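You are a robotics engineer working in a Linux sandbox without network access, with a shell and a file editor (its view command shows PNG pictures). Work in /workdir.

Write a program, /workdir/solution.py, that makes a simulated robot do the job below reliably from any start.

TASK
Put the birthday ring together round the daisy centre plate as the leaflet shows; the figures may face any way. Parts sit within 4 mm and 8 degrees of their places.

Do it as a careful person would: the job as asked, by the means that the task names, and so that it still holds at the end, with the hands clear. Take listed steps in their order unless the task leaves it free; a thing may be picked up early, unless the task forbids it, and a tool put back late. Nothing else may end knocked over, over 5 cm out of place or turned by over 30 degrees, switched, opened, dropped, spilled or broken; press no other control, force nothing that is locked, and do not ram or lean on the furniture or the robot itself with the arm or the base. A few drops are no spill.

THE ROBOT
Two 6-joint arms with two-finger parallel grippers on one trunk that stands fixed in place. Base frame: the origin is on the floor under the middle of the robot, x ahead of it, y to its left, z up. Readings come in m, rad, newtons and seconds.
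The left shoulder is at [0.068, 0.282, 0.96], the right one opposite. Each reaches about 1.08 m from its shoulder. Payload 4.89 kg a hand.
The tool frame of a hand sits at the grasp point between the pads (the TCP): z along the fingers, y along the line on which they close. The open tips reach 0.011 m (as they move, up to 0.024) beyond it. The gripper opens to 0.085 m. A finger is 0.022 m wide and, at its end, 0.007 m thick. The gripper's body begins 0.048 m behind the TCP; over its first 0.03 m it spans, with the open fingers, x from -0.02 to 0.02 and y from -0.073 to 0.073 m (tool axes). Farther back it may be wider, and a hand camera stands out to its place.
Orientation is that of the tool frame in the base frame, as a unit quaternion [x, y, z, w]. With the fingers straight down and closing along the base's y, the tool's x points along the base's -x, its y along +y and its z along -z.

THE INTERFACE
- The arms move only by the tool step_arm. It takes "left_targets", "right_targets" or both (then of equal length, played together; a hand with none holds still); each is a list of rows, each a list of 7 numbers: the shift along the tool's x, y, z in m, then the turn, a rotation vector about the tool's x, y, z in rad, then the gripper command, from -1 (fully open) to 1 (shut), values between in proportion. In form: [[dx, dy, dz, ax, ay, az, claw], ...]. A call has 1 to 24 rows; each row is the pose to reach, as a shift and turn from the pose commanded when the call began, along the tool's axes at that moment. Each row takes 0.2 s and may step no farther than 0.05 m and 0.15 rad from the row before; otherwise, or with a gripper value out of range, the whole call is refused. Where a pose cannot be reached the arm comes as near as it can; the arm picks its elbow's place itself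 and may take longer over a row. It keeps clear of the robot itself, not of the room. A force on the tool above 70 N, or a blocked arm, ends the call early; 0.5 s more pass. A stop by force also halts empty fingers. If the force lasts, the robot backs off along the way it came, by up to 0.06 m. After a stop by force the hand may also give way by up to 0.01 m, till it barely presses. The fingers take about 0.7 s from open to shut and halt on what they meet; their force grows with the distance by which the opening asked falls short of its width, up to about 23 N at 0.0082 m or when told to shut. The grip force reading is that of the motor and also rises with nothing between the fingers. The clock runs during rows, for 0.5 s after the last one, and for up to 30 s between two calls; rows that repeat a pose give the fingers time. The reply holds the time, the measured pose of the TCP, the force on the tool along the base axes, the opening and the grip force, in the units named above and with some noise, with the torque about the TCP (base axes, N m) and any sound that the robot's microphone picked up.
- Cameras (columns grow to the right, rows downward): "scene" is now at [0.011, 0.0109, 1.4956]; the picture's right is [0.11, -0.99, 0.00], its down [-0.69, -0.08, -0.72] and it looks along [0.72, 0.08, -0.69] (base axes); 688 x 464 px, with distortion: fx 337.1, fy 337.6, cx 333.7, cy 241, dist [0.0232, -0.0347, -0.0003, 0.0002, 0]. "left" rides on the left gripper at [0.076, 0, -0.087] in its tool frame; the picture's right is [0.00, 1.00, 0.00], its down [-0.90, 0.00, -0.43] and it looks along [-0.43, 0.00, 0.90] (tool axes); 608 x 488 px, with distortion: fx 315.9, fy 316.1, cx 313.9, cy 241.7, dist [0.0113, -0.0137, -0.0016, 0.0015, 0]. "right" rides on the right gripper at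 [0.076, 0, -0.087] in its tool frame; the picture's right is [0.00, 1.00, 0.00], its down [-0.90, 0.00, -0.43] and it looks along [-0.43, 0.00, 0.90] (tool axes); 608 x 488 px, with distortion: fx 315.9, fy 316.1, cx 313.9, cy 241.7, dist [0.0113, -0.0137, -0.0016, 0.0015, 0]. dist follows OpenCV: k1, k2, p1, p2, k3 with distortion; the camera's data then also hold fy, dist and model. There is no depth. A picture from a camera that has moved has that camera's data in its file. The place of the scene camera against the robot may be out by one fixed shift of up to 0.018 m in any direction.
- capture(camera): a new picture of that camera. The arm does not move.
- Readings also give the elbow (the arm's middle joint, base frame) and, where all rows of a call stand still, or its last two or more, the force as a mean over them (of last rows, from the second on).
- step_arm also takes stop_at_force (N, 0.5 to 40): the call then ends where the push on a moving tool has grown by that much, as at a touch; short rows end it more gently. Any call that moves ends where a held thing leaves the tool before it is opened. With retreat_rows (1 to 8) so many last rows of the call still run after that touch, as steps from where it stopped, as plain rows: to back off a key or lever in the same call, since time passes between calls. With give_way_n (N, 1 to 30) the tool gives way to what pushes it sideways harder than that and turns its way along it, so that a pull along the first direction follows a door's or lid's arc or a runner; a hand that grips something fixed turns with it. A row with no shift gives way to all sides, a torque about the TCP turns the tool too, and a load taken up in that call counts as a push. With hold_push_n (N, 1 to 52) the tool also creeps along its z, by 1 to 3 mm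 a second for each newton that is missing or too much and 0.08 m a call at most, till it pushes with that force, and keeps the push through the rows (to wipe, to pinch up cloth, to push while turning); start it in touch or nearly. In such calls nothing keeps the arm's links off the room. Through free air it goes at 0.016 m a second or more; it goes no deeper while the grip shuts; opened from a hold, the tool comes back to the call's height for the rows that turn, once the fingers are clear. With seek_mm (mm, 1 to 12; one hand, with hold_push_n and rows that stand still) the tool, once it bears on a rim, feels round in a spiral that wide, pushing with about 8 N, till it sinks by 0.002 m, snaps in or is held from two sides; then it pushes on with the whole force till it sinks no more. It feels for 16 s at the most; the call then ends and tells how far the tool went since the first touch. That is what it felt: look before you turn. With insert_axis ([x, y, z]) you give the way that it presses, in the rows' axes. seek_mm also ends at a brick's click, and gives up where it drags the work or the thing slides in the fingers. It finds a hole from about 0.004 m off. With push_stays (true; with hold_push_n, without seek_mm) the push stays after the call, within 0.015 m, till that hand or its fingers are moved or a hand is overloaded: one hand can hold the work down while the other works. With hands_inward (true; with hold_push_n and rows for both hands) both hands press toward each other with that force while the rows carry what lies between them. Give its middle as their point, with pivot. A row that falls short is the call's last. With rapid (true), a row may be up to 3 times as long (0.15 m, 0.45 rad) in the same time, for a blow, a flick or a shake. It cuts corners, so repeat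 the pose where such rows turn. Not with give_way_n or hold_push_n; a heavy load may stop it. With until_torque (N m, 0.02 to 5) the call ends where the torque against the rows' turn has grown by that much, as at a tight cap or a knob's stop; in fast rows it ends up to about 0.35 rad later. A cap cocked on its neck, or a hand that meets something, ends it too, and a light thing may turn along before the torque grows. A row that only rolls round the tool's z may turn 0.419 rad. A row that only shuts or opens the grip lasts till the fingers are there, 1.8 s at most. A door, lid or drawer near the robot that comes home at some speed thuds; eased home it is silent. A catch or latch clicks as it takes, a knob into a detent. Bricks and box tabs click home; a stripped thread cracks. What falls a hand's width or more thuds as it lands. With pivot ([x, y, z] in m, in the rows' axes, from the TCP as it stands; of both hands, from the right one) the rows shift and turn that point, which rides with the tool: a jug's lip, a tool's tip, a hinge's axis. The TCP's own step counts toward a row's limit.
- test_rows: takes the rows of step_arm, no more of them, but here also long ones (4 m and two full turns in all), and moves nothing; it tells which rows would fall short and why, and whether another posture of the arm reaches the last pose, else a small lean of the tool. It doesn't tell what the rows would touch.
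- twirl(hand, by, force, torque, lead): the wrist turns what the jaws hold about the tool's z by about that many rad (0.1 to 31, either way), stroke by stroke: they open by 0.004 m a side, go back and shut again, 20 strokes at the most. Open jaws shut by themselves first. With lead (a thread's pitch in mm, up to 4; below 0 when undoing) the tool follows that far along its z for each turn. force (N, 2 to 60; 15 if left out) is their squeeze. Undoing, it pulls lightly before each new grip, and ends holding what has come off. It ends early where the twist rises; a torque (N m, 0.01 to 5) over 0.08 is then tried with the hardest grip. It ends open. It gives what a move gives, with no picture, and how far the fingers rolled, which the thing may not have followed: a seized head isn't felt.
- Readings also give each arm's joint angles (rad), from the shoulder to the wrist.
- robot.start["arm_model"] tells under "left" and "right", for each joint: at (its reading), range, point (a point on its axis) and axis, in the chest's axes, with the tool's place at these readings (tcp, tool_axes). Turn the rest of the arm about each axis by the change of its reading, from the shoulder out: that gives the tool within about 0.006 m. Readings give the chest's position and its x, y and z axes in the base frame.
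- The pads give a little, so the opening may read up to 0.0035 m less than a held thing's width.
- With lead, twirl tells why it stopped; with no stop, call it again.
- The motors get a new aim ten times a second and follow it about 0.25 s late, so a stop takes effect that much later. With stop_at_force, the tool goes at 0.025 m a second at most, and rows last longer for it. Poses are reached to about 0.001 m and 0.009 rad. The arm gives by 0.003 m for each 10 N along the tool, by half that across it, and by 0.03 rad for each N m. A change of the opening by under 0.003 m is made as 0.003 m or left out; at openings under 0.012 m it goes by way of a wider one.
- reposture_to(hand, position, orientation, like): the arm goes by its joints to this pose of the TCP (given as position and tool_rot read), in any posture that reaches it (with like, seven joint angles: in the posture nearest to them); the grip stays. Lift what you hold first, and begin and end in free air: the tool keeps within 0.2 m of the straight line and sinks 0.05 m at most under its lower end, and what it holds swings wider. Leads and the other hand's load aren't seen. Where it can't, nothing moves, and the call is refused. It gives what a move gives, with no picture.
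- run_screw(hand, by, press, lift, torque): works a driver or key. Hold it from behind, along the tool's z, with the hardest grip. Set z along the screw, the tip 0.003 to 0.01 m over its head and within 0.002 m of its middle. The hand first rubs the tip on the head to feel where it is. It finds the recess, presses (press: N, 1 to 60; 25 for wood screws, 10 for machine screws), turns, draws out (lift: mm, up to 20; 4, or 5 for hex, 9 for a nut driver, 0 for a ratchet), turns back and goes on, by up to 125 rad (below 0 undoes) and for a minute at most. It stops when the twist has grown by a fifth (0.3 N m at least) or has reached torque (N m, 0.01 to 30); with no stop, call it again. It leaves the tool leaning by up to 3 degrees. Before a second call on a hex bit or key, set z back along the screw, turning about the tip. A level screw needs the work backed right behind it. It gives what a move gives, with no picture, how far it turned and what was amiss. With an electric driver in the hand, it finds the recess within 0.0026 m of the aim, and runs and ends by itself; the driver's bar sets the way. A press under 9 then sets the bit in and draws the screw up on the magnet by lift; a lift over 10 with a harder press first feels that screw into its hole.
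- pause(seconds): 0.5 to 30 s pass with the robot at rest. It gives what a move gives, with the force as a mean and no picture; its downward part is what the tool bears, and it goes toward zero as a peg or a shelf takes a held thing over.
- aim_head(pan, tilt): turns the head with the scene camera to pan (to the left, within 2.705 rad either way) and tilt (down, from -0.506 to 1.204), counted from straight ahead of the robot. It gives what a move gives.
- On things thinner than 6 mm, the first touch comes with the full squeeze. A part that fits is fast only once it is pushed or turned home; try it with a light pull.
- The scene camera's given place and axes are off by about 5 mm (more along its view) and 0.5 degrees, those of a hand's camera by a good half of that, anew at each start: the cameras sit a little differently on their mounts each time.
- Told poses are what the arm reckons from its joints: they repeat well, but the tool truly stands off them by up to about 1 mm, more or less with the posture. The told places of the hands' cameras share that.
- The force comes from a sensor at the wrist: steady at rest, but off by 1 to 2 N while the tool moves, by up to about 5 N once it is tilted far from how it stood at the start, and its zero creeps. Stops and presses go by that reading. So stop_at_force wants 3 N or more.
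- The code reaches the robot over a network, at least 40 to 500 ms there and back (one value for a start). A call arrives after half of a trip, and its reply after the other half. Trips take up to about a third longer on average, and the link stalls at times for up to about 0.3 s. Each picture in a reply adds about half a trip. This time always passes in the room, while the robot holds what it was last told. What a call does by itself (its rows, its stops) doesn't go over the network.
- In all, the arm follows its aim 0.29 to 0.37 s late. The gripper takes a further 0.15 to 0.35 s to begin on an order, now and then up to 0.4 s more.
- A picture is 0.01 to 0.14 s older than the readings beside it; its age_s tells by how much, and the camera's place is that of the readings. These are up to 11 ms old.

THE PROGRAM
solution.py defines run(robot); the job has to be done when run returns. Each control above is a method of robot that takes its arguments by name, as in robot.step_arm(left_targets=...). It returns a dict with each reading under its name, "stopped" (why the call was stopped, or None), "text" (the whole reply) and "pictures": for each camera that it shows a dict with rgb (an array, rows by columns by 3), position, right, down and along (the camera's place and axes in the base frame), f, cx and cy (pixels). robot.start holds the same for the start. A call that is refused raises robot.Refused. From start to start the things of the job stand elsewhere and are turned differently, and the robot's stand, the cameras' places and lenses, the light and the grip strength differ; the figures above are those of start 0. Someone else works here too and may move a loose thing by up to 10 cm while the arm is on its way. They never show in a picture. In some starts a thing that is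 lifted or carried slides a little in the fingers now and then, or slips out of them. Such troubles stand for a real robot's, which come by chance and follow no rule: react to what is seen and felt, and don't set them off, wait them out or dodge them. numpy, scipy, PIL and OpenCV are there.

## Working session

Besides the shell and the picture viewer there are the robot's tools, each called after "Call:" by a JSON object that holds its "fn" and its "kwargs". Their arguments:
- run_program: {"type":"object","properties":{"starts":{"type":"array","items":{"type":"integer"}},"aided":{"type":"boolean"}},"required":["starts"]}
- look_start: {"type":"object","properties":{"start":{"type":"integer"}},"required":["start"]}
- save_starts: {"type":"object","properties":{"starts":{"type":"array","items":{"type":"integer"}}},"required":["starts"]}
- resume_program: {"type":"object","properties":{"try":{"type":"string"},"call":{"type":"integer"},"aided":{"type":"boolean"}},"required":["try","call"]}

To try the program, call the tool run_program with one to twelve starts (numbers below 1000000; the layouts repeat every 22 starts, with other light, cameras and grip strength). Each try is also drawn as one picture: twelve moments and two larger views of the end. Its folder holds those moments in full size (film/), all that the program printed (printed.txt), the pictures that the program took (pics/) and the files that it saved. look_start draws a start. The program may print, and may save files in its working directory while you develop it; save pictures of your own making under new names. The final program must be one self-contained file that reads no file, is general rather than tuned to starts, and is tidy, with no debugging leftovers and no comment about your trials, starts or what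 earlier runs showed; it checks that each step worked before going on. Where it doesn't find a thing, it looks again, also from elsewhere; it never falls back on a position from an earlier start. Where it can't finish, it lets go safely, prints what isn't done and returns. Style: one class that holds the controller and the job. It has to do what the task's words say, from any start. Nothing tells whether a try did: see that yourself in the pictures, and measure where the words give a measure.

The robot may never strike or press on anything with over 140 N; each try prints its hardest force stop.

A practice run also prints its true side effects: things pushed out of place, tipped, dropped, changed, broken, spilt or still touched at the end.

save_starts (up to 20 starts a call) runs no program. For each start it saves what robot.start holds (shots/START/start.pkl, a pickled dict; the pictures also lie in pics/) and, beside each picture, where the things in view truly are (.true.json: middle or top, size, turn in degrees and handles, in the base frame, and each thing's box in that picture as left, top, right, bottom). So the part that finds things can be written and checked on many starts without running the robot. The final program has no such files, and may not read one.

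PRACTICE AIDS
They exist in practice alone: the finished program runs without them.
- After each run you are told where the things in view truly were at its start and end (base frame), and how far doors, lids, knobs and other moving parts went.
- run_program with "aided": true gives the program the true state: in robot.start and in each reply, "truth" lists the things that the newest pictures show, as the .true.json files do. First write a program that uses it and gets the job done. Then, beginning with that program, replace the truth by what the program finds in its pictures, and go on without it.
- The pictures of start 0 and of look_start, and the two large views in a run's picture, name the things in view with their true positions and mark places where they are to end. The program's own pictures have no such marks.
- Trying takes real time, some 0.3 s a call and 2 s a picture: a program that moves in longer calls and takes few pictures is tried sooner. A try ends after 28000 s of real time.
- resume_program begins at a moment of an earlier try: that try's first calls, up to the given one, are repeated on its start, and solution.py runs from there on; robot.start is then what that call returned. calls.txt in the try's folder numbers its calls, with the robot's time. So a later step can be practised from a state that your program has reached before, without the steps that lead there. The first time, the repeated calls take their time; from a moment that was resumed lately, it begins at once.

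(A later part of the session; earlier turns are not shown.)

```bash
cd /workdir; ls; ls w w/src runs; wc -l w/src/*.py; cat w/build.sh w/dep.sh w/ed.py
```

```text
pics
runs
shots
solution.py
start0
w
runs:
002_start1
003_start0
004_start0
005_start0
006_start0
007_start0
008_start0
009_start0
010_start0
011_start0
011_start1
011_start2
011_start3
011_start4
011_start5
011_start6
011_start7
011_start8
011_start9
012_start10
012_start11
012_start12
012_start13
012_start14
012_start15
012_start16
012_start17
012_start18
012_start19
013_start10
014_start0
014_start11
014_start5
014_start8

w:
a.png
b.png
base.py
build.sh
c1.py
cal0.pkl
cal1.pkl
cal10.pkl
cal11.pkl
cal12.pkl
cal13.pkl
cal14.pkl
cal15.pkl
cal16.pkl
cal17.pkl
cal18.pkl
cal19.pkl
cal2.pkl
cal3.pkl
cal4.pkl
cal5.pkl
cal6.pkl
cal7.pkl
cal8.pkl
cal9.pkl
dbg.py
dep.sh
dev.py
ed.py
kin0.py
leaf0.png
leaf1.png
m0.png
m1.py
m12.png
m16.png
m2.py
m3.py
m4.png
m4.py
m5.py
m6.py
m8.png
mont.py
par.sh
sol.py
src
st0.pkl
st1.pkl
st10.pkl
st11.pkl
st12.pkl
st13.pkl
st14.pkl
st15.pkl
st16.pkl
st17.pkl
st18.pkl
st19.pkl
st2.pkl
st3.pkl
st4.pkl
st5.pkl
st6.pkl
st7.pkl
st8.pkl
st9.pkl
stk0.pkl
stk1.pkl
stk10.pkl
stk11.pkl
stk12.pkl
stk13.pkl
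stk14.pkl
stk15.pkl
stk16.pkl
stk17.pkl
stk18.pkl
stk19.pkl
stk2.pkl
stk3.pkl
stk4.pkl
stk5.pkl
stk6.pkl
stk7.pkl
stk8.pkl
stk9.pkl
sv0
sv1
sv10
sv11
sv12
sv13
sv14
sv15
sv16
sv17
sv18
sv19
sv2
sv3
sv4
sv5
sv6
sv7
sv8
sv9
t.py
t0.py
t1.py
t10.py
t11.py
t12.py
t13.py
t14.py
t15.py
t16.py
t2.py
t3.py
t4.py
t5.py
t6.py
t7.py
t8.py
t9.py
tile.py
x1.npy
x3.npy

w/src:
10_head.py
20_shapes.py
30_vision.py
35_maps.py
40_arm.py
50_plan.py
60_class.py
70_job.py
   51 w/src/10_head.py
  241 w/src/20_shapes.py
  204 w/src/30_vision.py
  131 w/src/35_maps.py
  154 w/src/40_arm.py
   95 w/src/50_plan.py
  306 w/src/60_class.py
  355 w/src/70_job.py
 1537 total
#!/bin/bash
cd /workdir; cat w/src/*.py > w/sol.py
#!/bin/bash
cd /workdir; w/build.sh; cat w/sol.py w/dbg.py > solution.py; python -c "import solution"
def sub(f,a,b):
    import glob
    f,=glob.glob('/workdir/w/src/'+f+'*')
    s=open(f).read(); assert s.count(a)==1,(f,a,s.count(a)); open(f,'w').write(s.replace(a,b))
def cut(f,a,b,new):
    """replace from marker a up to (not including) marker b"""
    import glob
    f,=glob.glob('/workdir/w/src/'+f+'*')
    s=open(f).read(); assert s.count(a)==1,(f,a,s.count(a)); i=s.index(a); j=s.index(b,i+1) if b else len(s)
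    open(f,'w').write(s[:i]+new+s[j:])
```

```bash
cd /workdir/w; cat src/10_head.py src/20_shapes.py
```

```text
"""Put the birthday ring together round the daisy centre plate.

The hand cameras survey the table and calibrate themselves on the large parts. Every part is
located by fitting its outline to the pictures, carried with a grip that is checked for reach and
clearance, lowered until it is felt to sit, and looked at again before the next one is fetched.

Lengths are in metres and angles in radians; only the drawings of shapes are in millimetres.
"""
from types import SimpleNamespace as Record

import cv2
import numpy as np
from scipy import ndimage
from scipy.spatial.transform import Rotation

MM = 0.001
UP = np.array([0.0, 0.0, 1.0])
HANDS = ('left', 'right')

# The leaflet: the pieces anticlockwise as seen from above, what each part goes onto, and the steps.
RING_ORDER = ('yellow', 'orange', 'blue', 'green')
TAKEN_BY = {**dict.fromkeys(RING_ORDER, ('plate',)), 'holder': RING_ORDER, 'candle': ('holder',),
            'daisy': ('yellow',), 'heart': ('green',), 'fir': ('blue',), 'ladybird': ('orange',)}
PIECE_STEPS = (('yellow', 'green'), ('blue', 'orange'))
STEPS = (*PIECE_STEPS, ('holder',), ('daisy', 'heart'), ('fir', 'ladybird'), ('candle',))


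def unit(v):
    return v / np.maximum(np.linalg.norm(v, axis=-1, keepdims=True), 1e-12)


def wrap(angle):
    return (angle + np.pi) % (2 * np.pi) - np.pi


def turn(axis, angle):
    """Rotation matrices about the axis 'x', 'y' or 'z', one for each angle."""
    vectors = np.multiply.outer(angle, np.eye(3)['xyz'.index(axis)])
    return Rotation.from_rotvec(vectors.reshape(-1, 3)).as_matrix().reshape(np.shape(angle) + (3, 3))


def heading(axes):
    """Turn about the vertical of a thing that stands upright."""
    return np.arctan2(axes[1, 0], axes[0, 0])


def grid(*ranges):
    """All combinations of the given values, one to a row."""
    return np.stack(np.meshgrid(*ranges, indexing='ij'), -1).reshape(-1, len(ranges))


# ------------------------------------------------------------------------------------- shapes
# A loft is a pair of matching outlines, anticlockwise about the way from the first to the second.

def arc(radius, start, end, count):
    angles = np.linspace(start, end, count)
    return radius * np.c_[np.cos(angles), np.sin(angles)]


def circle(radius, centre=(0, 0), count=32):
    return arc(radius, 0, 2 * np.pi, count + 1)[:-1] + centre


def level(outline, z):
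    return np.c_[outline, np.full(len(outline), z)] * MM


def prism(outline, bottom, top):
    return level(outline, bottom), level(outline, top)


def cone(low_radius, bottom, high_radius, top):
    return level(circle(low_radius), bottom), level(circle(high_radius), top)


def slab(outline, thickness=8.0):
    """An upright flat piece whose outline is drawn in x and z."""
    return tuple(face @ turn('x', np.pi / 2).T for face in prism(outline, -thickness / 2, thickness / 2))


def box(x0, x1, y0, y1, bottom, top):
    return prism([(x0, y0), (x1, y0), (x1, y1), (x0, y1)], bottom, top)


def face_normals(loft):
    low, high = loft
    sides = unit(np.cross(np.roll(low, -1, 0) - low, high - low))
    return sides, unit(high.mean(0) - low.mean(0))


def half_spaces(lofts):
    """Faces of convex lofts as rows (normal, offset); the first two of each are its caps."""
    solids = []
    for low, high in lofts:
        sides, axis = face_normals((low, high))
        solids.append(np.vstack([[*-axis, -axis @ low[0]], [*axis, axis @ high[0]],
                                 np.c_[sides, (sides * low).sum(1)]]))
    most = max(map(len, solids))
    return np.array([np.pad(faces, ((0, most - len(faces)), (0, 0)), 'edge') for faces in solids])


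def depth_outside(solids, points):
    """How far each point lies outside each convex solid; negative within."""
    return (np.einsum('sfk,nk->nsf', solids[..., :3], points) - solids[..., 3]).max(-1)


def rim_samples(rim, sides, cap, step):
    """Rows (point, tangent, normal, normal, is_crease) spread evenly round a closed outline."""
    spans = np.roll(rim, -1, 0) - rim
    lengths = np.linalg.norm(spans, axis=1)
    ends = np.cumsum(lengths)
    along = np.arange(min(step, ends[-1]) / 2, ends[-1], step)
    i = np.searchsorted(ends, along)
    points = rim[i] + spans[i] * (1 - (ends[i] - along) / lengths[i])[:, None]
    return np.c_[points, unit(spans[i]), sides[i], np.tile(cap, (len(i), 1)), np.ones(len(i))]


def loft_samples(loft, step):
    """Samples of every edge of a loft, in the form that rim_samples gives."""
    low, high = loft
    sides, axis = face_normals(loft)
    before = np.roll(sides, 1, 0)
    count = int(np.linalg.norm(high[0] - low[0]) / step)
    rows = [rim_samples(low, sides, -axis, step), rim_samples(high, sides, axis, step)]
    for share in (np.arange(count) + 0.5) / max(count, 1):
        rows.append(np.c_[low + share * (high - low), unit(high - low), before, sides,
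                          (before * sides).sum(1) < 0.8])
    return np.vstack(rows)


def make_shape(patches, level_mm, plain=(), outer=None, marks=(), hollows=(), step=2.0, folds=1, smooth=False):
    """Describe a part for the cameras and for the planner.

    patches gives its convex lofts by colour; it is sought by the first colour at the height
    level_mm. plain are lofts of no telling colour and hollows are free of the colours. outer stands
    in for the lofts' edges, marks are outlines on level faces, and folds tells how often the shape
    repeats in a full turn (0 for a round one). A smooth shape shows no edges but its outline.
    """
    lofts = [loft for patch in patches.values() for loft in patch] + list(plain)
    solids = half_spaces(lofts)
    rows = [rim_samples(mark, np.tile(UP, (len(mark), 1)), UP, step * MM) for mark in marks]
    if outer is not None:
        rows.append(loft_samples(outer, step * MM))
    else:
        for i, loft in enumerate(lofts):
            samples = loft_samples(loft, step * MM)
            others = np.delete(depth_outside(solids, samples[:, :3]), i, 1)
            rows.append(samples[(others > 0.2 * MM).all(1)])
    corners = [np.vstack(loft) for loft in lofts]
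    points = np.vstack(corners)
    shape = Record(level=level_mm * MM, folds=folds, edges=np.vstack(rows), solids=solids, corners=corners,
                   points=points, height=points[:, 2].max(), radius=np.linalg.norm(points[:, :2], axis=1).max(),
                   colour=next(iter(patches)), hollows=half_spaces(hollows) if hollows else None, patches={})
    shape.edges[:, 12] *= not smooth
    across = np.arange(-shape.radius, shape.radius, max(shape.radius / 10, 2 * MM))
    probes = grid(across, across, np.arange(shape.level % (3 * MM), shape.height, 3 * MM))
    for colour, patch in patches.items():
        rest = [loft for loft in lofts if not any(loft is own for own in patch)]
        own = Record(solids=half_spaces(patch), rest=half_spaces(rest) if rest else None)
        inside = probes[within(shape, own.solids, probes, 0.4 * MM)]
        own.probes = inside[np.linspace(0, len(inside) - 1, 80).astype(int)]
        shape.patches[colour] = own
    return shape


def within(shape, solids, points, depth):
    """Which points lie so deep in the shape's given solids and outside its hollows."""
    inside = (depth_outside(solids, points) < -depth).any(1)
    return inside if shape.hollows is None else inside & (depth_outside(shape.hollows, points) > depth).all(1)


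RING_INNER, RING_MIDDLE, RING_OUTER, RING_HEIGHT = 65.2, 90.0, 114.7, 20.0
HOLE_ANGLE, HOLE_RADIUS, HOLE_FLOOR, CUP_FLOOR = np.pi / 8, 8.35, 7.0, 5.0
RACK_HOLES, RACK_FLOOR = grid([-60, 0, 60], [-79.5, -26.5, 26.5, 79.5]), 4.0


def hole_centre(side):
    """Centre of a piece's hole for a holder (side -1) or a figure (side 1), in mm."""
    return RING_MIDDLE * np.array([np.cos(HOLE_ANGLE) - 1, side * np.sin(HOLE_ANGLE)])


def piece_shape(colour):
    """A quarter of the ring; its origin is under its middle and x points outward."""
    origin = np.array([RING_MIDDLE, 0])
    inner_end, outer_end = (np.pi / 4 - 0.88 / r for r in (RING_INNER, RING_OUTER))
    notch = np.array([(80.6, 10.3), (80.6, -10.3)])
    neck = 5.26 / RING_INNER
    outline = np.vstack([arc(RING_OUTER, -outer_end, outer_end, 37), arc(RING_INNER, inner_end, neck, 13),
                         notch, arc(RING_INNER, -neck, -inner_end, 13)]) - origin
    outside, inside = arc(RING_OUTER, -outer_end, outer_end, 9), arc(RING_INNER, -inner_end, inner_end, 9)
    sectors = [prism(np.array([outside[i], outside[i + 1], inside[i + 1], inside[i]]) - origin, 0, RING_HEIGHT)
               for i in range(8)]
    holes = [circle(HOLE_RADIUS, hole_centre(side)) for side in (-1, 1)]
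    slot = np.array([(64, -5), *notch[::-1], (64, 5)]) - origin
    return make_shape({colour: sectors}, RING_HEIGHT - 0.5, outer=prism(outline, 0, RING_HEIGHT), step=3.5,
                      marks=[level(hole, RING_HEIGHT) for hole in holes],
                      hollows=[prism(gap, 0, 2 * RING_HEIGHT) for gap in (*holes, slot)])


def plate_shape():
    tenon = prism([(64.9, -4.3), (79.6, -8.9), (79.6, 8.9), (64.9, 4.3)], 0, RING_HEIGHT)
    tenons = [tuple(face @ axes.T for face in tenon) for axes in turn('z', np.arange(4) * np.pi / 2)]
    off_petal = wrap(np.arange(128) * np.pi / 8) / 8
    petals = 31 * np.cos(off_petal) + np.sqrt(np.maximum(11.4 ** 2 - (31 * np.sin(off_petal)) ** 2, 0))
    flower = circle(1, count=128) * petals[:, None]
    return make_shape({'wood': [prism(circle(64.2, count=72), 0, 8), *tenons]}, 7.5, step=3.0, folds=4,
                      marks=[level(circle(13.8), 8.8), level(flower, 8.8)], hollows=[prism(circle(42), 0, 16)])


def rack_shape():
    holes = [circle(9, centre) for centre in RACK_HOLES]
    return make_shape({'brown': [box(-85, 85, -105, 105, 0, 14.2)]}, 13.5, step=4.0, folds=2,
                      marks=[level(hole, 14.2) for hole in holes[4:8]], hollows=[prism(hole, 0, 28) for hole in holes])


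def make_shapes():
    peg = cone(7.8, 0, 7.8, 21)
    holder = [cone(14, 13, 14, 14), cone(7.8, 14, 7.8, 22.8), cone(7.8, 22.8, 6.6, 23.8)]
    skirts = [cone(13.5, 30.6, 7, 42), cone(10.7, 40.3, 4.7, 49.5), cone(8.1, 47.3, 0.5, 61.5)]
    heart = [slab(circle(9, (-7.6, 39))), slab(circle(9, (7.6, 39))), slab([(0, 20), (15, 33.9), (0, 43.5), (-15, 33.9)])]
    daisy = [slab(circle(6.1, centre + (0, 35.8), 20)) for centre in arc(10.8, np.pi / 2, 13 * np.pi / 6, 6)]
    shapes = {colour: piece_shape(colour) for colour in RING_ORDER}
    shapes.update(
        plate=plate_shape(), rack=rack_shape(),
        holder=make_shape({'brass': holder}, 13.5, [cone(7.8, 0, 7.8, 13)], folds=0),
        candle=make_shape({'cream': [cone(6, 0, 6, 63.7), cone(5.6, 63.7, 0.3, 67.5)]}, 45, step=1.5, folds=0, smooth=True),
        fir=make_shape({'green': skirts}, 36, [peg, cone(9.2, 20.4, 9.2, 30.6)], folds=0),
        heart=make_shape({'pink': heart, 'beech': [peg]}, 37, folds=2),
        daisy=make_shape({'beech': [peg], 'pale': daisy}, 3.5, [slab(circle(8, (0, 35.8)))], folds=2),
        ladybird=make_shape({'red': [slab(circle(14.5, (0, 35.6)))], 'beech': [peg]}, 35,
                            [slab(circle(7.5, (0, 51)))], folds=2))
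    return shapes


SHAPES = make_shapes()


def make_thing(kind, position, axes):
    """A part in a pose; host is the part of the ring that it sits on, and mark how sure its finding is."""
    return Record(kind=kind, shape=SHAPES[kind], position=np.array(position, float), axes=np.array(axes, float),
                  host=None, mark=0.0)


def is_small(thing):
    return thing.shape.radius < 0.03


def is_upright(thing):
    return thing.axes[2, 2] > 0.99


def in_base(thing, points):
    return points @ thing.axes.T + thing.position


def middle(thing):
    return in_base(thing, UP * thing.shape.height / 2)


def seat(kind, host):
    """A part of this kind where it belongs on its host; a plate's x points at the yellow piece."""
    axes = host.axes
    if kind in RING_ORDER:
        axes = axes @ turn('z', RING_ORDER.index(kind) * np.pi / 2)
        return make_thing(kind, host.position + axes[:, 0] * RING_MIDDLE * MM, axes)
    place = (0, 0, CUP_FLOOR) if kind == 'candle' else (*hole_centre(-1 if kind == 'holder' else 1), HOLE_FLOOR)
    return make_thing(kind, in_base(host, np.array(place) * MM), axes)


def quarter_turns(plate):
    return [make_thing('plate', plate.position, plate.axes @ axes) for axes in turn('z', np.arange(4) * np.pi / 2)]


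def sits(thing, host):
    """Whether the part is in its place on the host."""
    place = seat(thing.kind, host)
    turned = abs(heading(place.axes.T @ thing.axes)) if thing.kind in RING_ORDER else 0
    return np.linalg.norm(thing.position - place.position) < 3.2 * MM and turned < np.radians(5)


def rests_on(thing, other):
    return thing.host is not None and (thing.host is other or rests_on(thing.host, other))


def clash(thing, other):
    """Whether two parts would take up the same room."""
    if other is thing.host or other.kind == 'rack' and is_small(thing):
        return False
    core = in_base(thing, thing.shape.patches[thing.shape.colour].probes)
    return within(other.shape, other.shape.solids, (core - other.position) @ other.axes, 0).mean() > 0.25
```

```bash
cd /workdir/w; cat src/30_vision.py src/35_maps.py
```

```text
# ------------------------------------------------------------------------------------- pictures

# Ranges of hue in degrees, of saturation and of brightness against the table; brass also glares.
ANY = (-999, 999)
COLOURS = {
    'yellow': [((38, 68), (0.42, 2), (0.7, 9))], 'orange': [((15, 34), (0.42, 2), (1.1, 9)), ((15, 32), (0.7, 2), (0.6, 9))],
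    'blue': [((205, 240), (0.25, 2), (0.3, 9))], 'green': [((92, 150), (0.18, 2), (0.2, 9))],
    'pink': [((-50, -6), (0.15, 0.65), (0.45, 9))], 'red': [((-10, 13), (0.38, 2), (0.25, 9))],
    'brown': [((14, 29), (0.25, 0.6), (0.3, 1.15))], 'wood': [((28, 75), (0.1, 0.6), (0.8, 9))],
    'beech': [((22, 46), (0.3, 0.8), (0.25, 1.4))], 'cream': [((33, 70), (0.12, 0.45), (0.55, 9))],
    'tinted': [(ANY, (0.17, 2), (0.25, 9))], 'vivid': [(ANY, (0.3, 2), (0.35, 9))],
    'pale': [(ANY, (-1, 0.33), (0.5, 9))], 'brass': [((28, 66), (0.5, 2), (0.25, 9)), (ANY, (-1, 0.5), (1.35, 9))],
}
PROFILE_STEP = 0.5      # pixels between the samples of a search line across an edge
FAINTEST_EDGE = 4.0     # grey levels per pixel


def project(view, points):
    """Pixels at which the view shows base-frame points."""
    q = (points - view.position) @ view.axes
    depth = np.maximum(q[..., 2], 1e-3)
    x, y = q[..., 0] / depth, q[..., 1] / depth
    k1, k2, p1, p2, k3 = view.distortion
    r2 = np.minimum(x * x + y * y, 2.0)
    gain = 1 + r2 * (k1 + r2 * (k2 + r2 * k3))
    x, y = np.clip(x, -3, 3), np.clip(y, -3, 3)
    bent = np.stack([x * gain + 2 * p1 * x * y + p2 * (r2 + 2 * x * x),
                     y * gain + 2 * p2 * x * y + p1 * (r2 + 2 * y * y)], -1)
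    return bent * view.focal + view.centre


def sample(image, pixels):
    """Values of an image at any array of pixels; zero outside it."""
    count = pixels.size // 2
    where = np.zeros((count // 512 + 1, 512, 2), np.float32)
    where.reshape(-1, 2)[:count] = pixels.reshape(-1, 2)
    values = cv2.remap(image, where, None, cv2.INTER_LINEAR).reshape(-1, *image.shape[2:])
    return values[:count].reshape(pixels.shape[:-1] + image.shape[2:])


def silhouette(view, clouds, margin):
    """Mask of what the convex point clouds cover in the view, widened by so many pixels."""
    mask = np.zeros(view.rgb.shape[:2], np.uint8)
    for cloud in clouds:
        ahead = cloud[(cloud - view.position) @ view.axes[:, 2] > 0.01]
        if len(ahead) > 2:
            cv2.fillConvexPoly(mask, cv2.convexHull(np.round(project(view, ahead)).astype(np.int32)), 1)
    return cv2.dilate(mask, cv2.getStructuringElement(cv2.MORPH_ELLIPSE, (2 * margin + 1,) * 2)) > 0


def likeness(view, colour):
    """How well each pixel matches a named colour, from 0 to 1."""
    if colour not in view.likeness:
        matches = [np.prod([np.clip(np.minimum(channel - low, high - channel) / soft + 0.5, 0, 1)
                            for channel, (low, high), soft in zip(view.hsv, ranges, (6, 0.1, 0.12))], 0)
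                   for ranges in COLOURS[colour]]
        view.likeness[colour] = np.max(matches, 0).astype(np.float32)
    return view.likeness[colour]


def hidden_by(thing, solids, eye, points, margin):
    """Which points these solids of the thing hide from the eye, with their sides moved out by the margin."""
    eye, points = (eye - thing.position) @ thing.axes, (points - thing.position) @ thing.axes
    rays = points - eye
    centre = UP * thing.shape.height / 2
    nearest = eye + rays * np.clip(rays @ (centre - eye) / (rays * rays).sum(1), 0, 1)[:, None]
    near = np.linalg.norm(nearest - centre, axis=1) < np.hypot(thing.shape.radius, centre[2]) + 3 * MM
    hidden = np.zeros(len(points), bool)
    if near.any():
        room = solids[..., 3] - solids[..., :3] @ eye + np.where(np.arange(solids.shape[1]) < 2, -0.4 * MM, margin)
        rate = np.einsum('sfk,nk->nsf', solids[..., :3], rays[near])
        time = room / np.where(np.abs(rate) < 1e-12, 1e-12, rate)
        enter, leave = np.where(rate <= -1e-12, time, 0).max(-1), np.where(rate > -1e-12, time, 1).min(-1)
        hidden[near] = (np.maximum(enter, 0) < np.minimum(leave, 1)).any(1)
    return hidden


def in_sight(view, points, blockers):
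    """Which points show in the view, clear of the gripper and of the blocking things."""
    seen = sample(view.free, project(view, points)) > 0.99
    for blocker in blockers:
        seen[seen] = ~hidden_by(blocker, blocker.shape.solids, view.position, points[seen], 1.0 * MM)
    return seen


def colour_share(thing, views, others):
    """The share of the thing's worst matching patch that has its colour, and how many views' worth shows."""
    shares, shown = [], 0.0
    for colour, patch in thing.shape.patches.items():
        values, probes = [], in_base(thing, patch.probes)
        for view in views:
            seen = in_sight(view, probes, others)
            if patch.rest is not None:
                seen[seen] = ~hidden_by(thing, patch.rest, view.position, probes[seen], 0)
            values.extend(sample(likeness(view, colour), project(view, probes[seen])))
        shown = max(shown, len(values) / len(probes))
        if len(values) >= len(probes) / 4:
            shares.append(np.mean(values))
    return min(shares, default=0.0), shown


def scan_edges(thing, view, others, reach):
    """Search lines across the thing's visible edges, each so many pixels long to either side.

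    Gives the edge points, the pixels that each moves along its line for a metre of shift in x, y
    and z, and the picture's contrast along the lines.
    """
    edges = thing.shape.edges
    toward = (view.position - thing.position) @ thing.axes - edges[:, :3]
    first, second = (toward * edges[:, 6:9]).sum(1) > 0, (toward * edges[:, 9:12]).sum(1) > 0
    edges = edges[(first != second) | (first & second & (edges[:, 12] > 0))]
    points, tangents = in_base(thing, edges[:, :3]), edges[:, 3:6] @ thing.axes.T
    seen = in_sight(view, points, others) & (np.linalg.norm(np.cross(unit(points - view.position), tangents), axis=1) > 0.25)
    seen[seen] = ~hidden_by(thing, thing.shape.solids, view.position, points[seen], -0.25 * MM)
    points, tangents = points[seen], tangents[seen]
    pixels = project(view, points)
    slopes = (project(view, points[:, None] + 1e-4 * np.eye(3)) - pixels[:, None]) / 1e-4
    along = unit(np.einsum('nk,nkj->nj', tangents, slopes))
    across = along[:, ::-1] * (1, -1)
    offsets = np.arange(-reach - 2, reach + 2.01, PROFILE_STEP)
    lines = pixels[:, None] + offsets[:, None] * across[:, None]
    colours = sum(sample(view.rgb, lines + shift * along[:, None]) for shift in (-1, 0, 1)) / 3
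    change = ndimage.gaussian_filter1d(colours, 0.7 / PROFILE_STEP, axis=1, order=1) / PROFILE_STEP
    contrast = np.linalg.norm(change, axis=-1) * (sample(view.free, lines) > 0.99)
    return Record(points=points, slope=np.einsum('nkj,nj->nk', slopes, across), offsets=offsets, contrast=contrast)


def join_scans(scans):
    return Record(offsets=scans[0].offsets, **{name: np.concatenate([getattr(scan, name) for scan in scans])
                                               for name in ('points', 'slope', 'contrast')})


def motion_slopes(scan, origin):
    """Pixels along each search line for a shift and for a turn about the origin."""
    return np.c_[scan.slope, np.cross(scan.points - origin, scan.slope)]


def nearest_edges(scan, expected, window):
    """Offset of the best edge near the expected offset on each line, and whether there is one."""
    g = scan.contrast
    before, after = np.roll(g, 1, 1), np.roll(g, -1, 1)
    away = (scan.offsets - np.reshape(expected, (-1, 1))) / window
    merit = g * ((g >= before) & (g > after) & (np.abs(away) <= 1) & (before > 0) & (after > 0)) * np.exp(-away ** 2)
    best = np.arange(len(g)), merit.argmax(1)
    shift = 0.5 * (before - after)[best] / np.minimum((before - 2 * g + after)[best], -1e-6)
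    return scan.offsets[best[1]] + PROFILE_STEP * shift, (merit[best] > 0) & (g[best] > FAINTEST_EDGE)


def best_motion(scan, slopes, motions):
    """The one of the trial motions that lays the most edge points on edges of the picture."""
    strength = ndimage.gaussian_filter1d(scan.contrast / (scan.contrast + 15), 0.5 / PROFILE_STEP, axis=1)
    index = np.round((motions @ slopes.T - scan.offsets[0]) / PROFILE_STEP).astype(int)
    scores = strength[np.arange(len(slopes)), np.clip(index, 0, len(scan.offsets) - 1)].sum(1)
    return motions[scores.argmax()]


def trial_motions(shape, shift, angle):
    """Shifts and turns on the table, up to the given ones, in steps of about a millimetre."""
    steps = np.arange(-shift, shift + 1e-9, MM)
    count = 0 if shape.folds == 0 else int(np.ceil(angle * shape.radius / (1.2 * MM)))
    return grid(steps, steps, [0], [0], [0], np.linspace(-angle, angle, 2 * count + 1) * (count > 0))


def solve(slopes, offsets, spread, so_far):
    """Robust least-squares step for parameters of the given spread, already moved by so_far."""
    scaled = slopes * spread
    pull = np.divide(so_far, spread, out=np.zeros(len(spread)), where=spread > 0)
    weights = np.ones(len(offsets))
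    for softness in (1.5, 1.0, 0.6, 0.4, 0.4, 0.4):
        step = np.linalg.solve(scaled.T * weights @ scaled + np.eye(len(spread)), scaled.T * weights @ offsets - pull)
        weights = 1 / (1 + ((offsets - scaled @ step) / softness) ** 2)
    return step * spread


def displace(thing, motion):
    """Shift the thing and turn it about its middle."""
    centre = middle(thing) + motion[:3]
    thing.axes = Rotation.from_rotvec(motion[3:]).as_matrix() @ thing.axes
    thing.position = thing.position + centre - middle(thing)


def fit_edges(thing, views, others, spread, trials=None, frame=np.eye(3)):
    """Move the thing so that its edges lie on those of the pictures.

    spread gives the likely shift and turn along the axes of the frame, and trials are motions in
    that frame to choose the beginning from. Returns the share of edge points that then match and
    their number.
    """
    basis = np.kron(np.eye(2), frame)
    if trials is not None:
        scan = join_scans([scan_edges(thing, view, others, 20) for view in views])
        displace(thing, basis @ best_motion(scan, motion_slopes(scan, middle(thing)) @ basis, trials))
    so_far = np.zeros(6)
    for window in (3.0, 2.0, 1.5):
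        scan = join_scans([scan_edges(thing, view, others, 3) for view in views])
        offsets, found = nearest_edges(scan, 0, window)
        slopes = motion_slopes(scan, middle(thing)) @ basis
        step = solve(slopes[found], offsets[found], np.asarray(spread, float), so_far)
        displace(thing, basis @ step)
        so_far += step
    matched = found & (np.abs(offsets - slopes @ step) < 0.9)
    return matched.sum() / max(len(matched), 1), len(matched)


# ------------------------------------------------------------------------------------- maps of the table

CELL = 0.002
MAP_X, MAP_Y = np.arange(0.48, 1.24, CELL), np.arange(-0.62, 0.74, CELL)
MAP = grid(MAP_X, MAP_Y).reshape(len(MAP_X), len(MAP_Y), 2)


def map_pixels(view, z):
    """Where the view shows each cell of the map at this height, kept for later calls."""
    if z not in view.map_pixels:
        sparse = cv2.resize(MAP, None, fx=0.25, fy=0.25, interpolation=cv2.INTER_AREA)
        pixels = project(view, np.dstack([sparse, np.full(sparse.shape[:2], z)]))
        view.map_pixels = {z: cv2.resize(pixels.astype(np.float32), MAP.shape[1::-1])}
    return view.map_pixels[z]


def colour_map(views, colour, z):
    """For each cell at this height, the share of the views showing it that see the colour there."""
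    total, count = np.zeros((2,) + MAP.shape[:2], np.float32)
    for view in views:
        pixels = map_pixels(view, z)
        total += sample(likeness(view, colour) * view.free, pixels)
        count += sample(view.free, pixels)
    return total / (count + 0.3)


def section(shape, axes, z, half):
    """Picture, seen from above, of where the shape has its colour at this height over its origin."""
    steps = np.arange(-2 * half - 0.5, 2 * half + 1) * CELL / 2
    inside = within(shape, shape.patches[shape.colour].solids, grid(steps, steps, [z]) @ axes, 0)
    return inside.reshape(2 * half + 1, 2, 2 * half + 1, 2).mean((1, 3)).astype(np.float32)


def match_section(seen, allowed, inside, folds, radius, most):
    """The best places and turns of a section among the allowed cells of a colour map."""
    rim = cv2.dilate(inside, cv2.getStructuringElement(cv2.MORPH_ELLIPSE, (9, 9))) - inside
    kernel = inside / inside.sum() - 0.7 * rim / rim.sum()
    half = len(kernel) // 2
    best, turns = np.full(seen.shape, -1.0, np.float32), np.zeros(seen.shape)
    rows, columns = np.nonzero((seen > 0.3) & allowed)
    if not len(rows):
        return []
    window = np.s_[max(rows.min() - half, 0):rows.max() + half, max(columns.min() - half, 0):columns.max() + half]
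    count = int(np.ceil(2 * np.pi * radius / folds / (4 * CELL))) if folds else 1
    for angle in np.arange(count) * 2 * np.pi / max(folds, 1) / count:
        turned = cv2.warpAffine(kernel, cv2.getRotationMatrix2D((half, half), np.degrees(angle), 1), kernel.shape)
        score = cv2.filter2D(seen[window], -1, turned, borderType=cv2.BORDER_CONSTANT)
        turns[window][score > best[window]] = angle
        best[window] = np.maximum(best[window], score)
    places = []
    best[~allowed] = -1
    while len(places) < most and best.max() > 0.15:
        cell = np.unravel_index(best.argmax(), best.shape)
        places.append((MAP[cell], turns[cell]))
        best[np.linalg.norm(MAP - MAP[cell], axis=-1) < max(0.6 * radius, 0.014)] = -1
    return places


LEAFLET_WIDTH, LEAFLET_HEIGHT, LEAFLET_LEAN = 0.42, 0.28, 0.42


def step_maps(views, z):
    """Maps of the colour's change along x and along y, and of the rise in brightness along x."""
    totals, count = np.zeros((3,) + MAP.shape[:2], np.float32), np.zeros(MAP.shape[:2], np.float32)
    for view in views:
        pixels = map_pixels(view, z)
        shown = cv2.erode(sample(view.free, pixels), np.ones((9, 9), np.uint8)) > 0.99
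        colour = np.log(sample(view.rgb, pixels) + 10)
        changes = [np.linalg.norm(ndimage.correlate1d(colour, [-1, 0, 1], axis), axis=-1) for axis in (0, 1)]
        rise = ndimage.correlate1d(colour.mean(-1), np.array([0, -1.5, -1.5, 0, 1, 1, 1]) / 3, 0)
        totals += np.minimum([*changes, rise], 0.15) / 0.15 * shown
        count += shown
    return totals / np.maximum(count, 1), count > 0


def find_table(views, z):
    """The table's front and left edges and the foot of each leaflet that stands on it."""
    (across_x, across_y, rise), shown = step_maps(views, z)
    rows, columns = (MAP_X > 0.52) & (MAP_X < 0.72), (MAP_Y > -0.3) & (MAP_Y < 0.45)
    front = MAP_X[rows][np.percentile(across_x[rows][:, columns], 35, axis=1).argmax()]
    rows, columns = (MAP_X > front + 0.02) & (MAP_X < 1.1), (MAP_Y > 0.4) & (MAP_Y < 0.7)
    left = MAP_Y[columns][np.percentile(across_y[rows][:, columns], 35, axis=0).argmax()]
    evidence = ((np.maximum(rise, 0) - 0.35) * shown).astype(np.float32)
    half = int(LEAFLET_WIDTH / 2 / CELL)
    line = np.zeros((2 * half + 1,) * 2, np.float32)
    line[half] = 1 / len(line)
    angles = np.arange(-0.4, 0.41, 0.0125)
    scores = np.array([cv2.filter2D(evidence[MAP_X > 0.84], -1, cv2.warpAffine(
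        line, cv2.getRotationMatrix2D((half, half), np.degrees(angle), 1), line.shape),
        borderType=cv2.BORDER_CONSTANT) for angle in angles])
    cells = MAP[MAP_X > 0.84]
    scores[:, cells[..., 0] < 0.94] = -1
    leaflets = []
    while scores.max() > 0.15:
        angle, *cell = np.unravel_index(scores.argmax(), scores.shape)
        foot = cells[tuple(cell)]
        leaflets.append(Record(position=np.array([*foot, z]), axes=turn('z', angles[angle])))
        scores[:, np.abs(cells[..., 1] - foot[1]) < 0.9 * LEAFLET_WIDTH] = -1
    return front, left, leaflets


def table_top(table):
    """Mask of the map's cells that lie on the table and before the leaflets."""
    mask = (MAP[..., 0] > table.front) & (MAP[..., 1] < table.left) & (MAP[..., 0] < 1.16)
    for leaflet in table.leaflets:
        local = (MAP - leaflet.position[:2]) @ leaflet.axes[:2, :2]
        mask &= (local[..., 0] < -0.005) | (np.abs(local[..., 1]) > LEAFLET_WIDTH / 2 + 0.005)
    return mask


def cells_of(points):
    """Map column and row of base-frame points, as pixels."""
    return (points[..., 1::-1] - (MAP_Y[0], MAP_X[0])) / CELL


def height_map(things, floor):
    """How high the things stand over the floor in each cell."""
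    heights = np.zeros(MAP.shape[:2], np.float32)
    for thing in things:
        for cloud in thing.shape.corners if not is_small(thing) else [thing.shape.points]:
            cloud = in_base(thing, cloud)
            outline = cv2.convexHull(np.round(cells_of(cloud) * 16).astype(np.int32))
            top = np.ceil((cloud[:, 2].max() - floor - 0.4 * MM) / MM) * MM
            np.maximum(heights, cv2.fillConvexPoly(np.zeros_like(heights), outline, top, shift=4), out=heights)
    return heights


def distance_to(mask):
    return cv2.distanceTransform((~mask).astype(np.uint8), cv2.DIST_L2, 5) * CELL
```

```bash
cd /workdir/w; cat src/40_arm.py src/50_plan.py
```

```text
# ------------------------------------------------------------------------------------- the robot's body
# A stance is (x, y, z, yaw, tilt) of a hand whose fingers close along a level line. At yaw 0 and
# tilt 0 they point down with the camera toward the robot; a positive tilt points them ahead.

FULL_OPENING, PAD_WIDTH = 0.085, 0.022
SIDE = {'left': 1, 'right': -1}
UPPER_ARM, FOREARM, WRIST_OFFSET, WRIST_LINK, HAND_LENGTH = 0.425, 0.392, 0.134, 0.1, 0.242
MOST_STRETCH, MOST_ROLL = 0.809, 2.85
PALM = np.vstack(box(-22, 22, -44, 44, -85, -48))


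def finger_tip(opening):
    """How far the finger tips reach beyond the grasp point."""
    return np.sqrt(0.0575 ** 2 - (opening / 2 - 0.0055) ** 2) - 0.033


def finger_lofts(opening):
    """One finger's pad, its backing and the links that carry it, in the tool frame."""
    pad, tip = opening / 2 / MM, finger_tip(opening) / MM

    def cut(half, inner, outer, z):
        return level([(-half, inner), (half, inner), (half, outer), (-half, outer)], z)

    knuckle = cut(20, pad, pad + 31, tip - 46)
    return [(cut(11, pad, pad + 14, tip - 7), cut(11, pad, pad + 7, tip)), box(-11, 11, pad, pad + 14, tip - 36, tip - 7),
            (knuckle, cut(14, pad, pad + 16, tip - 36)), (cut(20, 0, 56 + 0.4 * pad, -78), knuckle)]


def finger_clouds(opening):
    return [np.vstack(loft) * (1, side, 1) for loft in finger_lofts(opening) for side in (1, -1)]


def surface_points(loft, step):
    """Points spread over the faces of a four-sided loft."""
    low, high = loft
    counts = [int(np.ceil(np.linalg.norm(span) / step)) + 1 for span in (low[1] - low[0], low[3] - low[0], high[0] - low[0])]
    shares = grid(*[np.linspace(0, 1, count) for count in counts])
    a, b, c = shares[(shares % 1 == 0).any(1)].T[..., None]
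    corners = low[:, None] * (1 - c) + high[:, None] * c
    return (corners[0] * (1 - a) + corners[1] * a) * (1 - b) + (corners[3] * (1 - a) + corners[2] * a) * b


def hand_points(opening):
    """Points on the fingers, the gripper's body and the camera, in the tool frame."""
    finger = np.vstack([surface_points(loft, step) for loft, step in zip(finger_lofts(opening), (0.006, 0.008, 0.012, 0.02))])
    body = [box(-38, 38, -46, 46, -125, -70), box(-24, 24, -46, 46, -70, -46), box(-62, -38, -30, 30, -128, -77),
            box(38, 64, -12, 12, -120, -92), box(62, 100, -20, 20, -118, -80)]
    return np.vstack([finger, finger * (1, -1, 1), *[surface_points(loft, 0.016) for loft in body]])


def tool_axes(stances):
    return turn('z', stances[..., 3]) @ turn('y', -stances[..., 4]) * (-1, 1, -1)


def stance_of(position, axes):
    yaw = np.arctan2(-axes[..., 0, 1], axes[..., 1, 1])
    tilt = np.arctan2(axes[..., 0, 2] * np.cos(yaw) + axes[..., 1, 2] * np.sin(yaw), -axes[..., 2, 2])
    return np.concatenate([position, yaw[..., None], tilt[..., None]], -1)


def raised(stances, lift):
    return stances + np.multiply.outer(lift, (0, 0, 1, 0, 0))


def posture(hand, stances):
    """How the arm stands for each stance: its bearing, stretch and wrist roll, and balls round its links."""
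    axes = tool_axes(stances)
    along, side = axes[..., 2], SIDE[hand]
    shoulder = np.array([0.06, 0.42 * side, 0.96])
    wrist = stances[..., :3] - HAND_LENGTH * along
    offset = wrist - shoulder
    bearing = np.arctan2(offset[..., 1], offset[..., 0]) + side * np.arcsin(
        np.minimum(WRIST_OFFSET / np.linalg.norm(offset[..., :2], axis=-1), 1))
    sideways = turn('z', bearing)[..., 1]
    link = unit(np.cross(along, sideways))
    knee = wrist - WRIST_LINK * link
    forearm_end = knee + side * WRIST_OFFSET * sideways
    stretch = np.linalg.norm(forearm_end - shoulder, axis=-1, keepdims=True)
    outward = (forearm_end - shoulder) / stretch
    run = np.minimum((stretch ** 2 + UPPER_ARM ** 2 - FOREARM ** 2) / (2 * stretch), UPPER_ARM)
    elbow = shoulder + outward * run + np.cross(outward, sideways) * np.sqrt(UPPER_ARM ** 2 - run ** 2)
    balls = [(wrist + 0.08 * along, 0.042), (wrist, 0.055), (knee, 0.055), ((knee + forearm_end) / 2, 0.045),
             (forearm_end - side * 0.007 * sideways, 0.065)]
    balls += [(forearm_end + share * (elbow - forearm_end), 0.048) for share in (0.2, 0.4, 0.6)]
    return Record(bearing=bearing, stretch=stretch[..., 0], roll=np.arccos(np.clip(-(link * axes[..., 0]).sum(-1), -1, 1)),
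                  centres=np.stack([centre for centre, _ in balls], -2), radii=np.array([radius for _, radius in balls]))


def unwound(hand, stance):
    """The same stance with the yaw at which the wrist's last joint takes it up."""
    bearing = posture(hand, stance).bearing
    return np.r_[stance[:3], bearing + wrap(stance[3] - bearing), stance[4]]


def eased(path, step, angle_step):
    """Stances along a polygon that set off and arrive gently and keep within the given steps."""
    spans = np.diff(path, axis=0)
    rows = np.maximum(np.linalg.norm(spans[:, :3], axis=1) / step, np.linalg.norm(spans[:, 3:], axis=1) / angle_step)
    along = np.r_[0, np.cumsum(rows + 1e-9)]
    count = int(np.ceil(along[-1] + 1))
    speeds = np.minimum(np.minimum(np.arange(count), np.arange(count)[::-1]) + 0.5, 1)
    marks = np.cumsum(speeds) / speeds.sum() * along[-1]
    return np.array([np.interp(marks, along, column) for column in path.T]).T


# ------------------------------------------------------------------------------------- grips

TILTS = np.radians([0, 8, -8, 15, -15, 22, -22, 29, -29, 35, -35, 41, -41])
YAWS = np.radians(np.arange(0, 360, 15))


def make_grip(centre, yaw, tilt, width, floor, cost=0.0):
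    """A hand's pose in an upright part's frame, with the pads centred on a point and ending at the floor height."""
    lean, rise = max(abs(tilt), 1e-6), centre[2] - floor
    back = -rise * np.tan(lean)
    ahead = min(rise / np.tan(lean), back + PAD_WIDTH / np.cos(lean))
    sign = 1 if tilt >= 0 else -1
    axes = tool_axes(np.array([0, 0, 0, yaw, tilt]))
    corner = centre - turn('z', yaw) @ (sign * (back + ahead) / 2, 0, rise)
    position = corner - axes @ (sign * PAD_WIDTH / 2, 0, finger_tip(width))
    return Record(position=position, axes=axes, width=width, centre=centre, cost=cost + (tilt / 0.3) ** 2)


def upright_grips(kind):
    """Every way to hold an upright part that also leaves room for the fingers where it belongs."""
    if kind in RING_ORDER:
        holds = [((*(arc(RING_MIDDLE, angle, angle, 1)[0] - (RING_MIDDLE, 0)), RING_HEIGHT), angle + side * np.pi / 2,
                  50.5, 10, 3 * abs(angle)) for angle in np.radians([0, 16, -16, 30, -30]) for side in (1, -1)]
    elif kind == 'plate':
        holds = [((*arc(72.2, angle, angle, 1)[0], 17), angle + side * np.pi / 2, 14.7, 10, 0)
                 for angle in np.arange(4) * np.pi / 2 for side in (1, -1)]
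    elif SHAPES[kind].folds:
        holds = [((0, 0, 36), quarter * np.pi / 2, 32 if quarter % 2 else 8, 24.5, 4 * (quarter % 2)) for quarter in range(4)]
    else:
        height, width, floor = {'holder': (21, 15.6, 15.7), 'candle': (50, 12, 35), 'fir': (31, 27, 21)}[kind]
        holds = [((0, 0, height), yaw, width, floor, 0) for yaw in YAWS]
    return [make_grip(np.array(centre) * MM, yaw, tilt, width * MM, floor * MM, cost)
            for centre, yaw, width, floor, cost in holds for tilt in TILTS]


GRIPS = {kind: upright_grips(kind) for kind in SHAPES if kind != 'rack'}


def hooks_at(bearing):
    """Ways to set the finger tips behind a piece, at this bearing from its centre of mass."""
    centre = (turn('z', bearing)[:, 0] * (57 if np.cos(bearing) > 0 else 44) + (-7, 0, RING_HEIGHT)) * MM
    return [make_grip(centre, bearing + yaw, tilt, 0.0, 0.006)
            for yaw in np.radians(np.arange(-60, 61, 15)) for tilt in TILTS[TILTS > 0]]


def grip_stance(thing, grip):
    return stance_of(in_base(thing, grip.position), thing.axes @ grip.axes)


# ------------------------------------------------------------------------------------- planning

FINGER_GAP = 0.006          # between an open pad and the part
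LEAST_ROOM = 0.003          # between the robot and anything else
CLUTTER_HEIGHT = 0.024      # taken for whatever lies on the table and is no part of the kit


def make_field(things, table):
    """What stands on the table, as distances to the cells that reach each height."""
    heights = np.maximum(height_map(things, table.z), table.clutter * np.float32(CLUTTER_HEIGHT))
    levels = np.unique(heights[heights > 0])
    return Record(table=table, top=heights.max(), levels=[(z, distance_to(heights >= z)) for z in levels])


def room_around(field, points, radii):
    """Free room round balls; heights are known better than places and count threefold."""
    table = field.table
    height = points[..., 2] - radii - table.z
    past_left = points[..., 1] + radii - table.left
    door_handle = np.maximum(np.maximum(0.015 - past_left, points[..., 0] - radii - table.front - 0.02), height - 0.31)
    room = np.minimum(np.minimum(3 * height, 0.065 - past_left), door_handle)
    for leaflet in table.leaflets:
        ahead, aside, above = np.moveaxis((points - leaflet.position) @ leaflet.axes, -1, 0)
        outside = np.maximum((LEAFLET_LEAN * above - ahead) * 0.92, np.abs(aside) - LEAFLET_WIDTH / 2 - 0.005)
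        room = np.minimum(room, np.maximum(outside, above - LEAFLET_HEIGHT) - radii - 0.008)
    low = height < field.top + 0.005
    cells = np.clip(cells_of(points[low]), 0, (len(MAP_Y) - 1, len(MAP_X) - 1))
    height, radii, least = height[low], np.broadcast_to(radii, low.shape)[low], room[low]
    for z, distance in field.levels:
        beside = sample(distance, cells) - CELL / 2 - radii
        least = np.minimum(least, np.hypot(np.maximum(beside, 0), 3 * np.maximum(height - z, 0)))
    room[low] = least
    return room


def stance_room(field, hand, stances, opening):
    """The least room that arm and hand have in each stance."""
    arm = posture(hand, stances)
    points = hand_points(opening) @ np.swapaxes(tool_axes(stances), 1, 2) + stances[:, None, :3]
    return np.minimum(room_around(field, points, 0.0).min(1), room_around(field, arm.centres, arm.radii).min(1))


def stance_costs(field, hand, stances, widths):
    """How awkward each stance is, with the way straight up from it; infinite where it is impossible."""
    rows = np.concatenate([stances, np.broadcast_to(widths, stances.shape[:-1])[..., None]], -1).reshape(-1, 6)
    rows[:, 3] = wrap(rows[:, 3])
    rows, inverse = np.unique(np.round(rows, 4), axis=0, return_inverse=True)
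    arm, lifted = posture(hand, rows[:, :5]), posture(hand, raised(rows[:, :5], 0.105))
    stretch = np.maximum(arm.stretch, lifted.stretch)
    possible = (stretch < MOST_STRETCH) & (np.maximum(arm.roll, np.abs(wrap(rows[:, 3] - arm.bearing))) < MOST_ROLL)
    room = np.zeros(len(rows))
    for width in np.unique(rows[possible, 5]):
        group = possible & (rows[:, 5] == width)
        room[group] = stance_room(field, hand, rows[group, :5], width + 2 * FINGER_GAP)
    costs = (3 * np.maximum((0.012 - room) / 0.009, 0) ** 2 + 2 * np.maximum((stretch - 0.78) / 0.029, 0) ** 2
             + 0.1 * arm.roll)
    return np.where(room >= LEAST_ROOM, costs, np.inf)[inverse].reshape(stances.shape[:-1])


def grip_costs(field, hand, poses, grips):
    """The cost of each grip (columns) on a part in each of the poses (rows)."""
    origins, axes = np.array([pose.position for pose in poses]), np.array([pose.axes for pose in poses])
    positions = np.einsum('pij,gj->pgi', axes, [grip.position for grip in grips]) + origins[:, None]
    stances = stance_of(positions, axes[:, None] @ np.array([grip.axes for grip in grips]))
    return stance_costs(field, hand, stances, np.array([grip.width for grip in grips]))


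def all_turns(kind, position, axes=np.eye(3)):
    """A part at one place, in every turn about the vertical that is tried."""
    return [make_thing(kind, position, turned @ axes) for turned in turn('z', YAWS)]


def footprint_room(distance, pose):
    """The least value of a distance map under a part."""
    return sample(distance, cells_of(in_base(pose, pose.shape.points))).min()


def nearest_first(cells, costs, apart, most):
    """The cheapest of the cells, none nearer to an earlier one than given."""
    chosen, costs = [], costs.copy()
    while len(chosen) < most and np.isfinite(costs).any():
        chosen.append(cells[costs.argmin()])
        costs[np.linalg.norm(cells - chosen[-1], axis=1) < apart] = np.inf
    return chosen


def cheapest(moves):
    return min(moves, key=lambda move: move.cost)


def grip_of(load):
    """The grip in which a load is held."""
    return Record(position=-load.position @ load.axes, axes=load.axes.T, width=load.width, cost=0.0)
```

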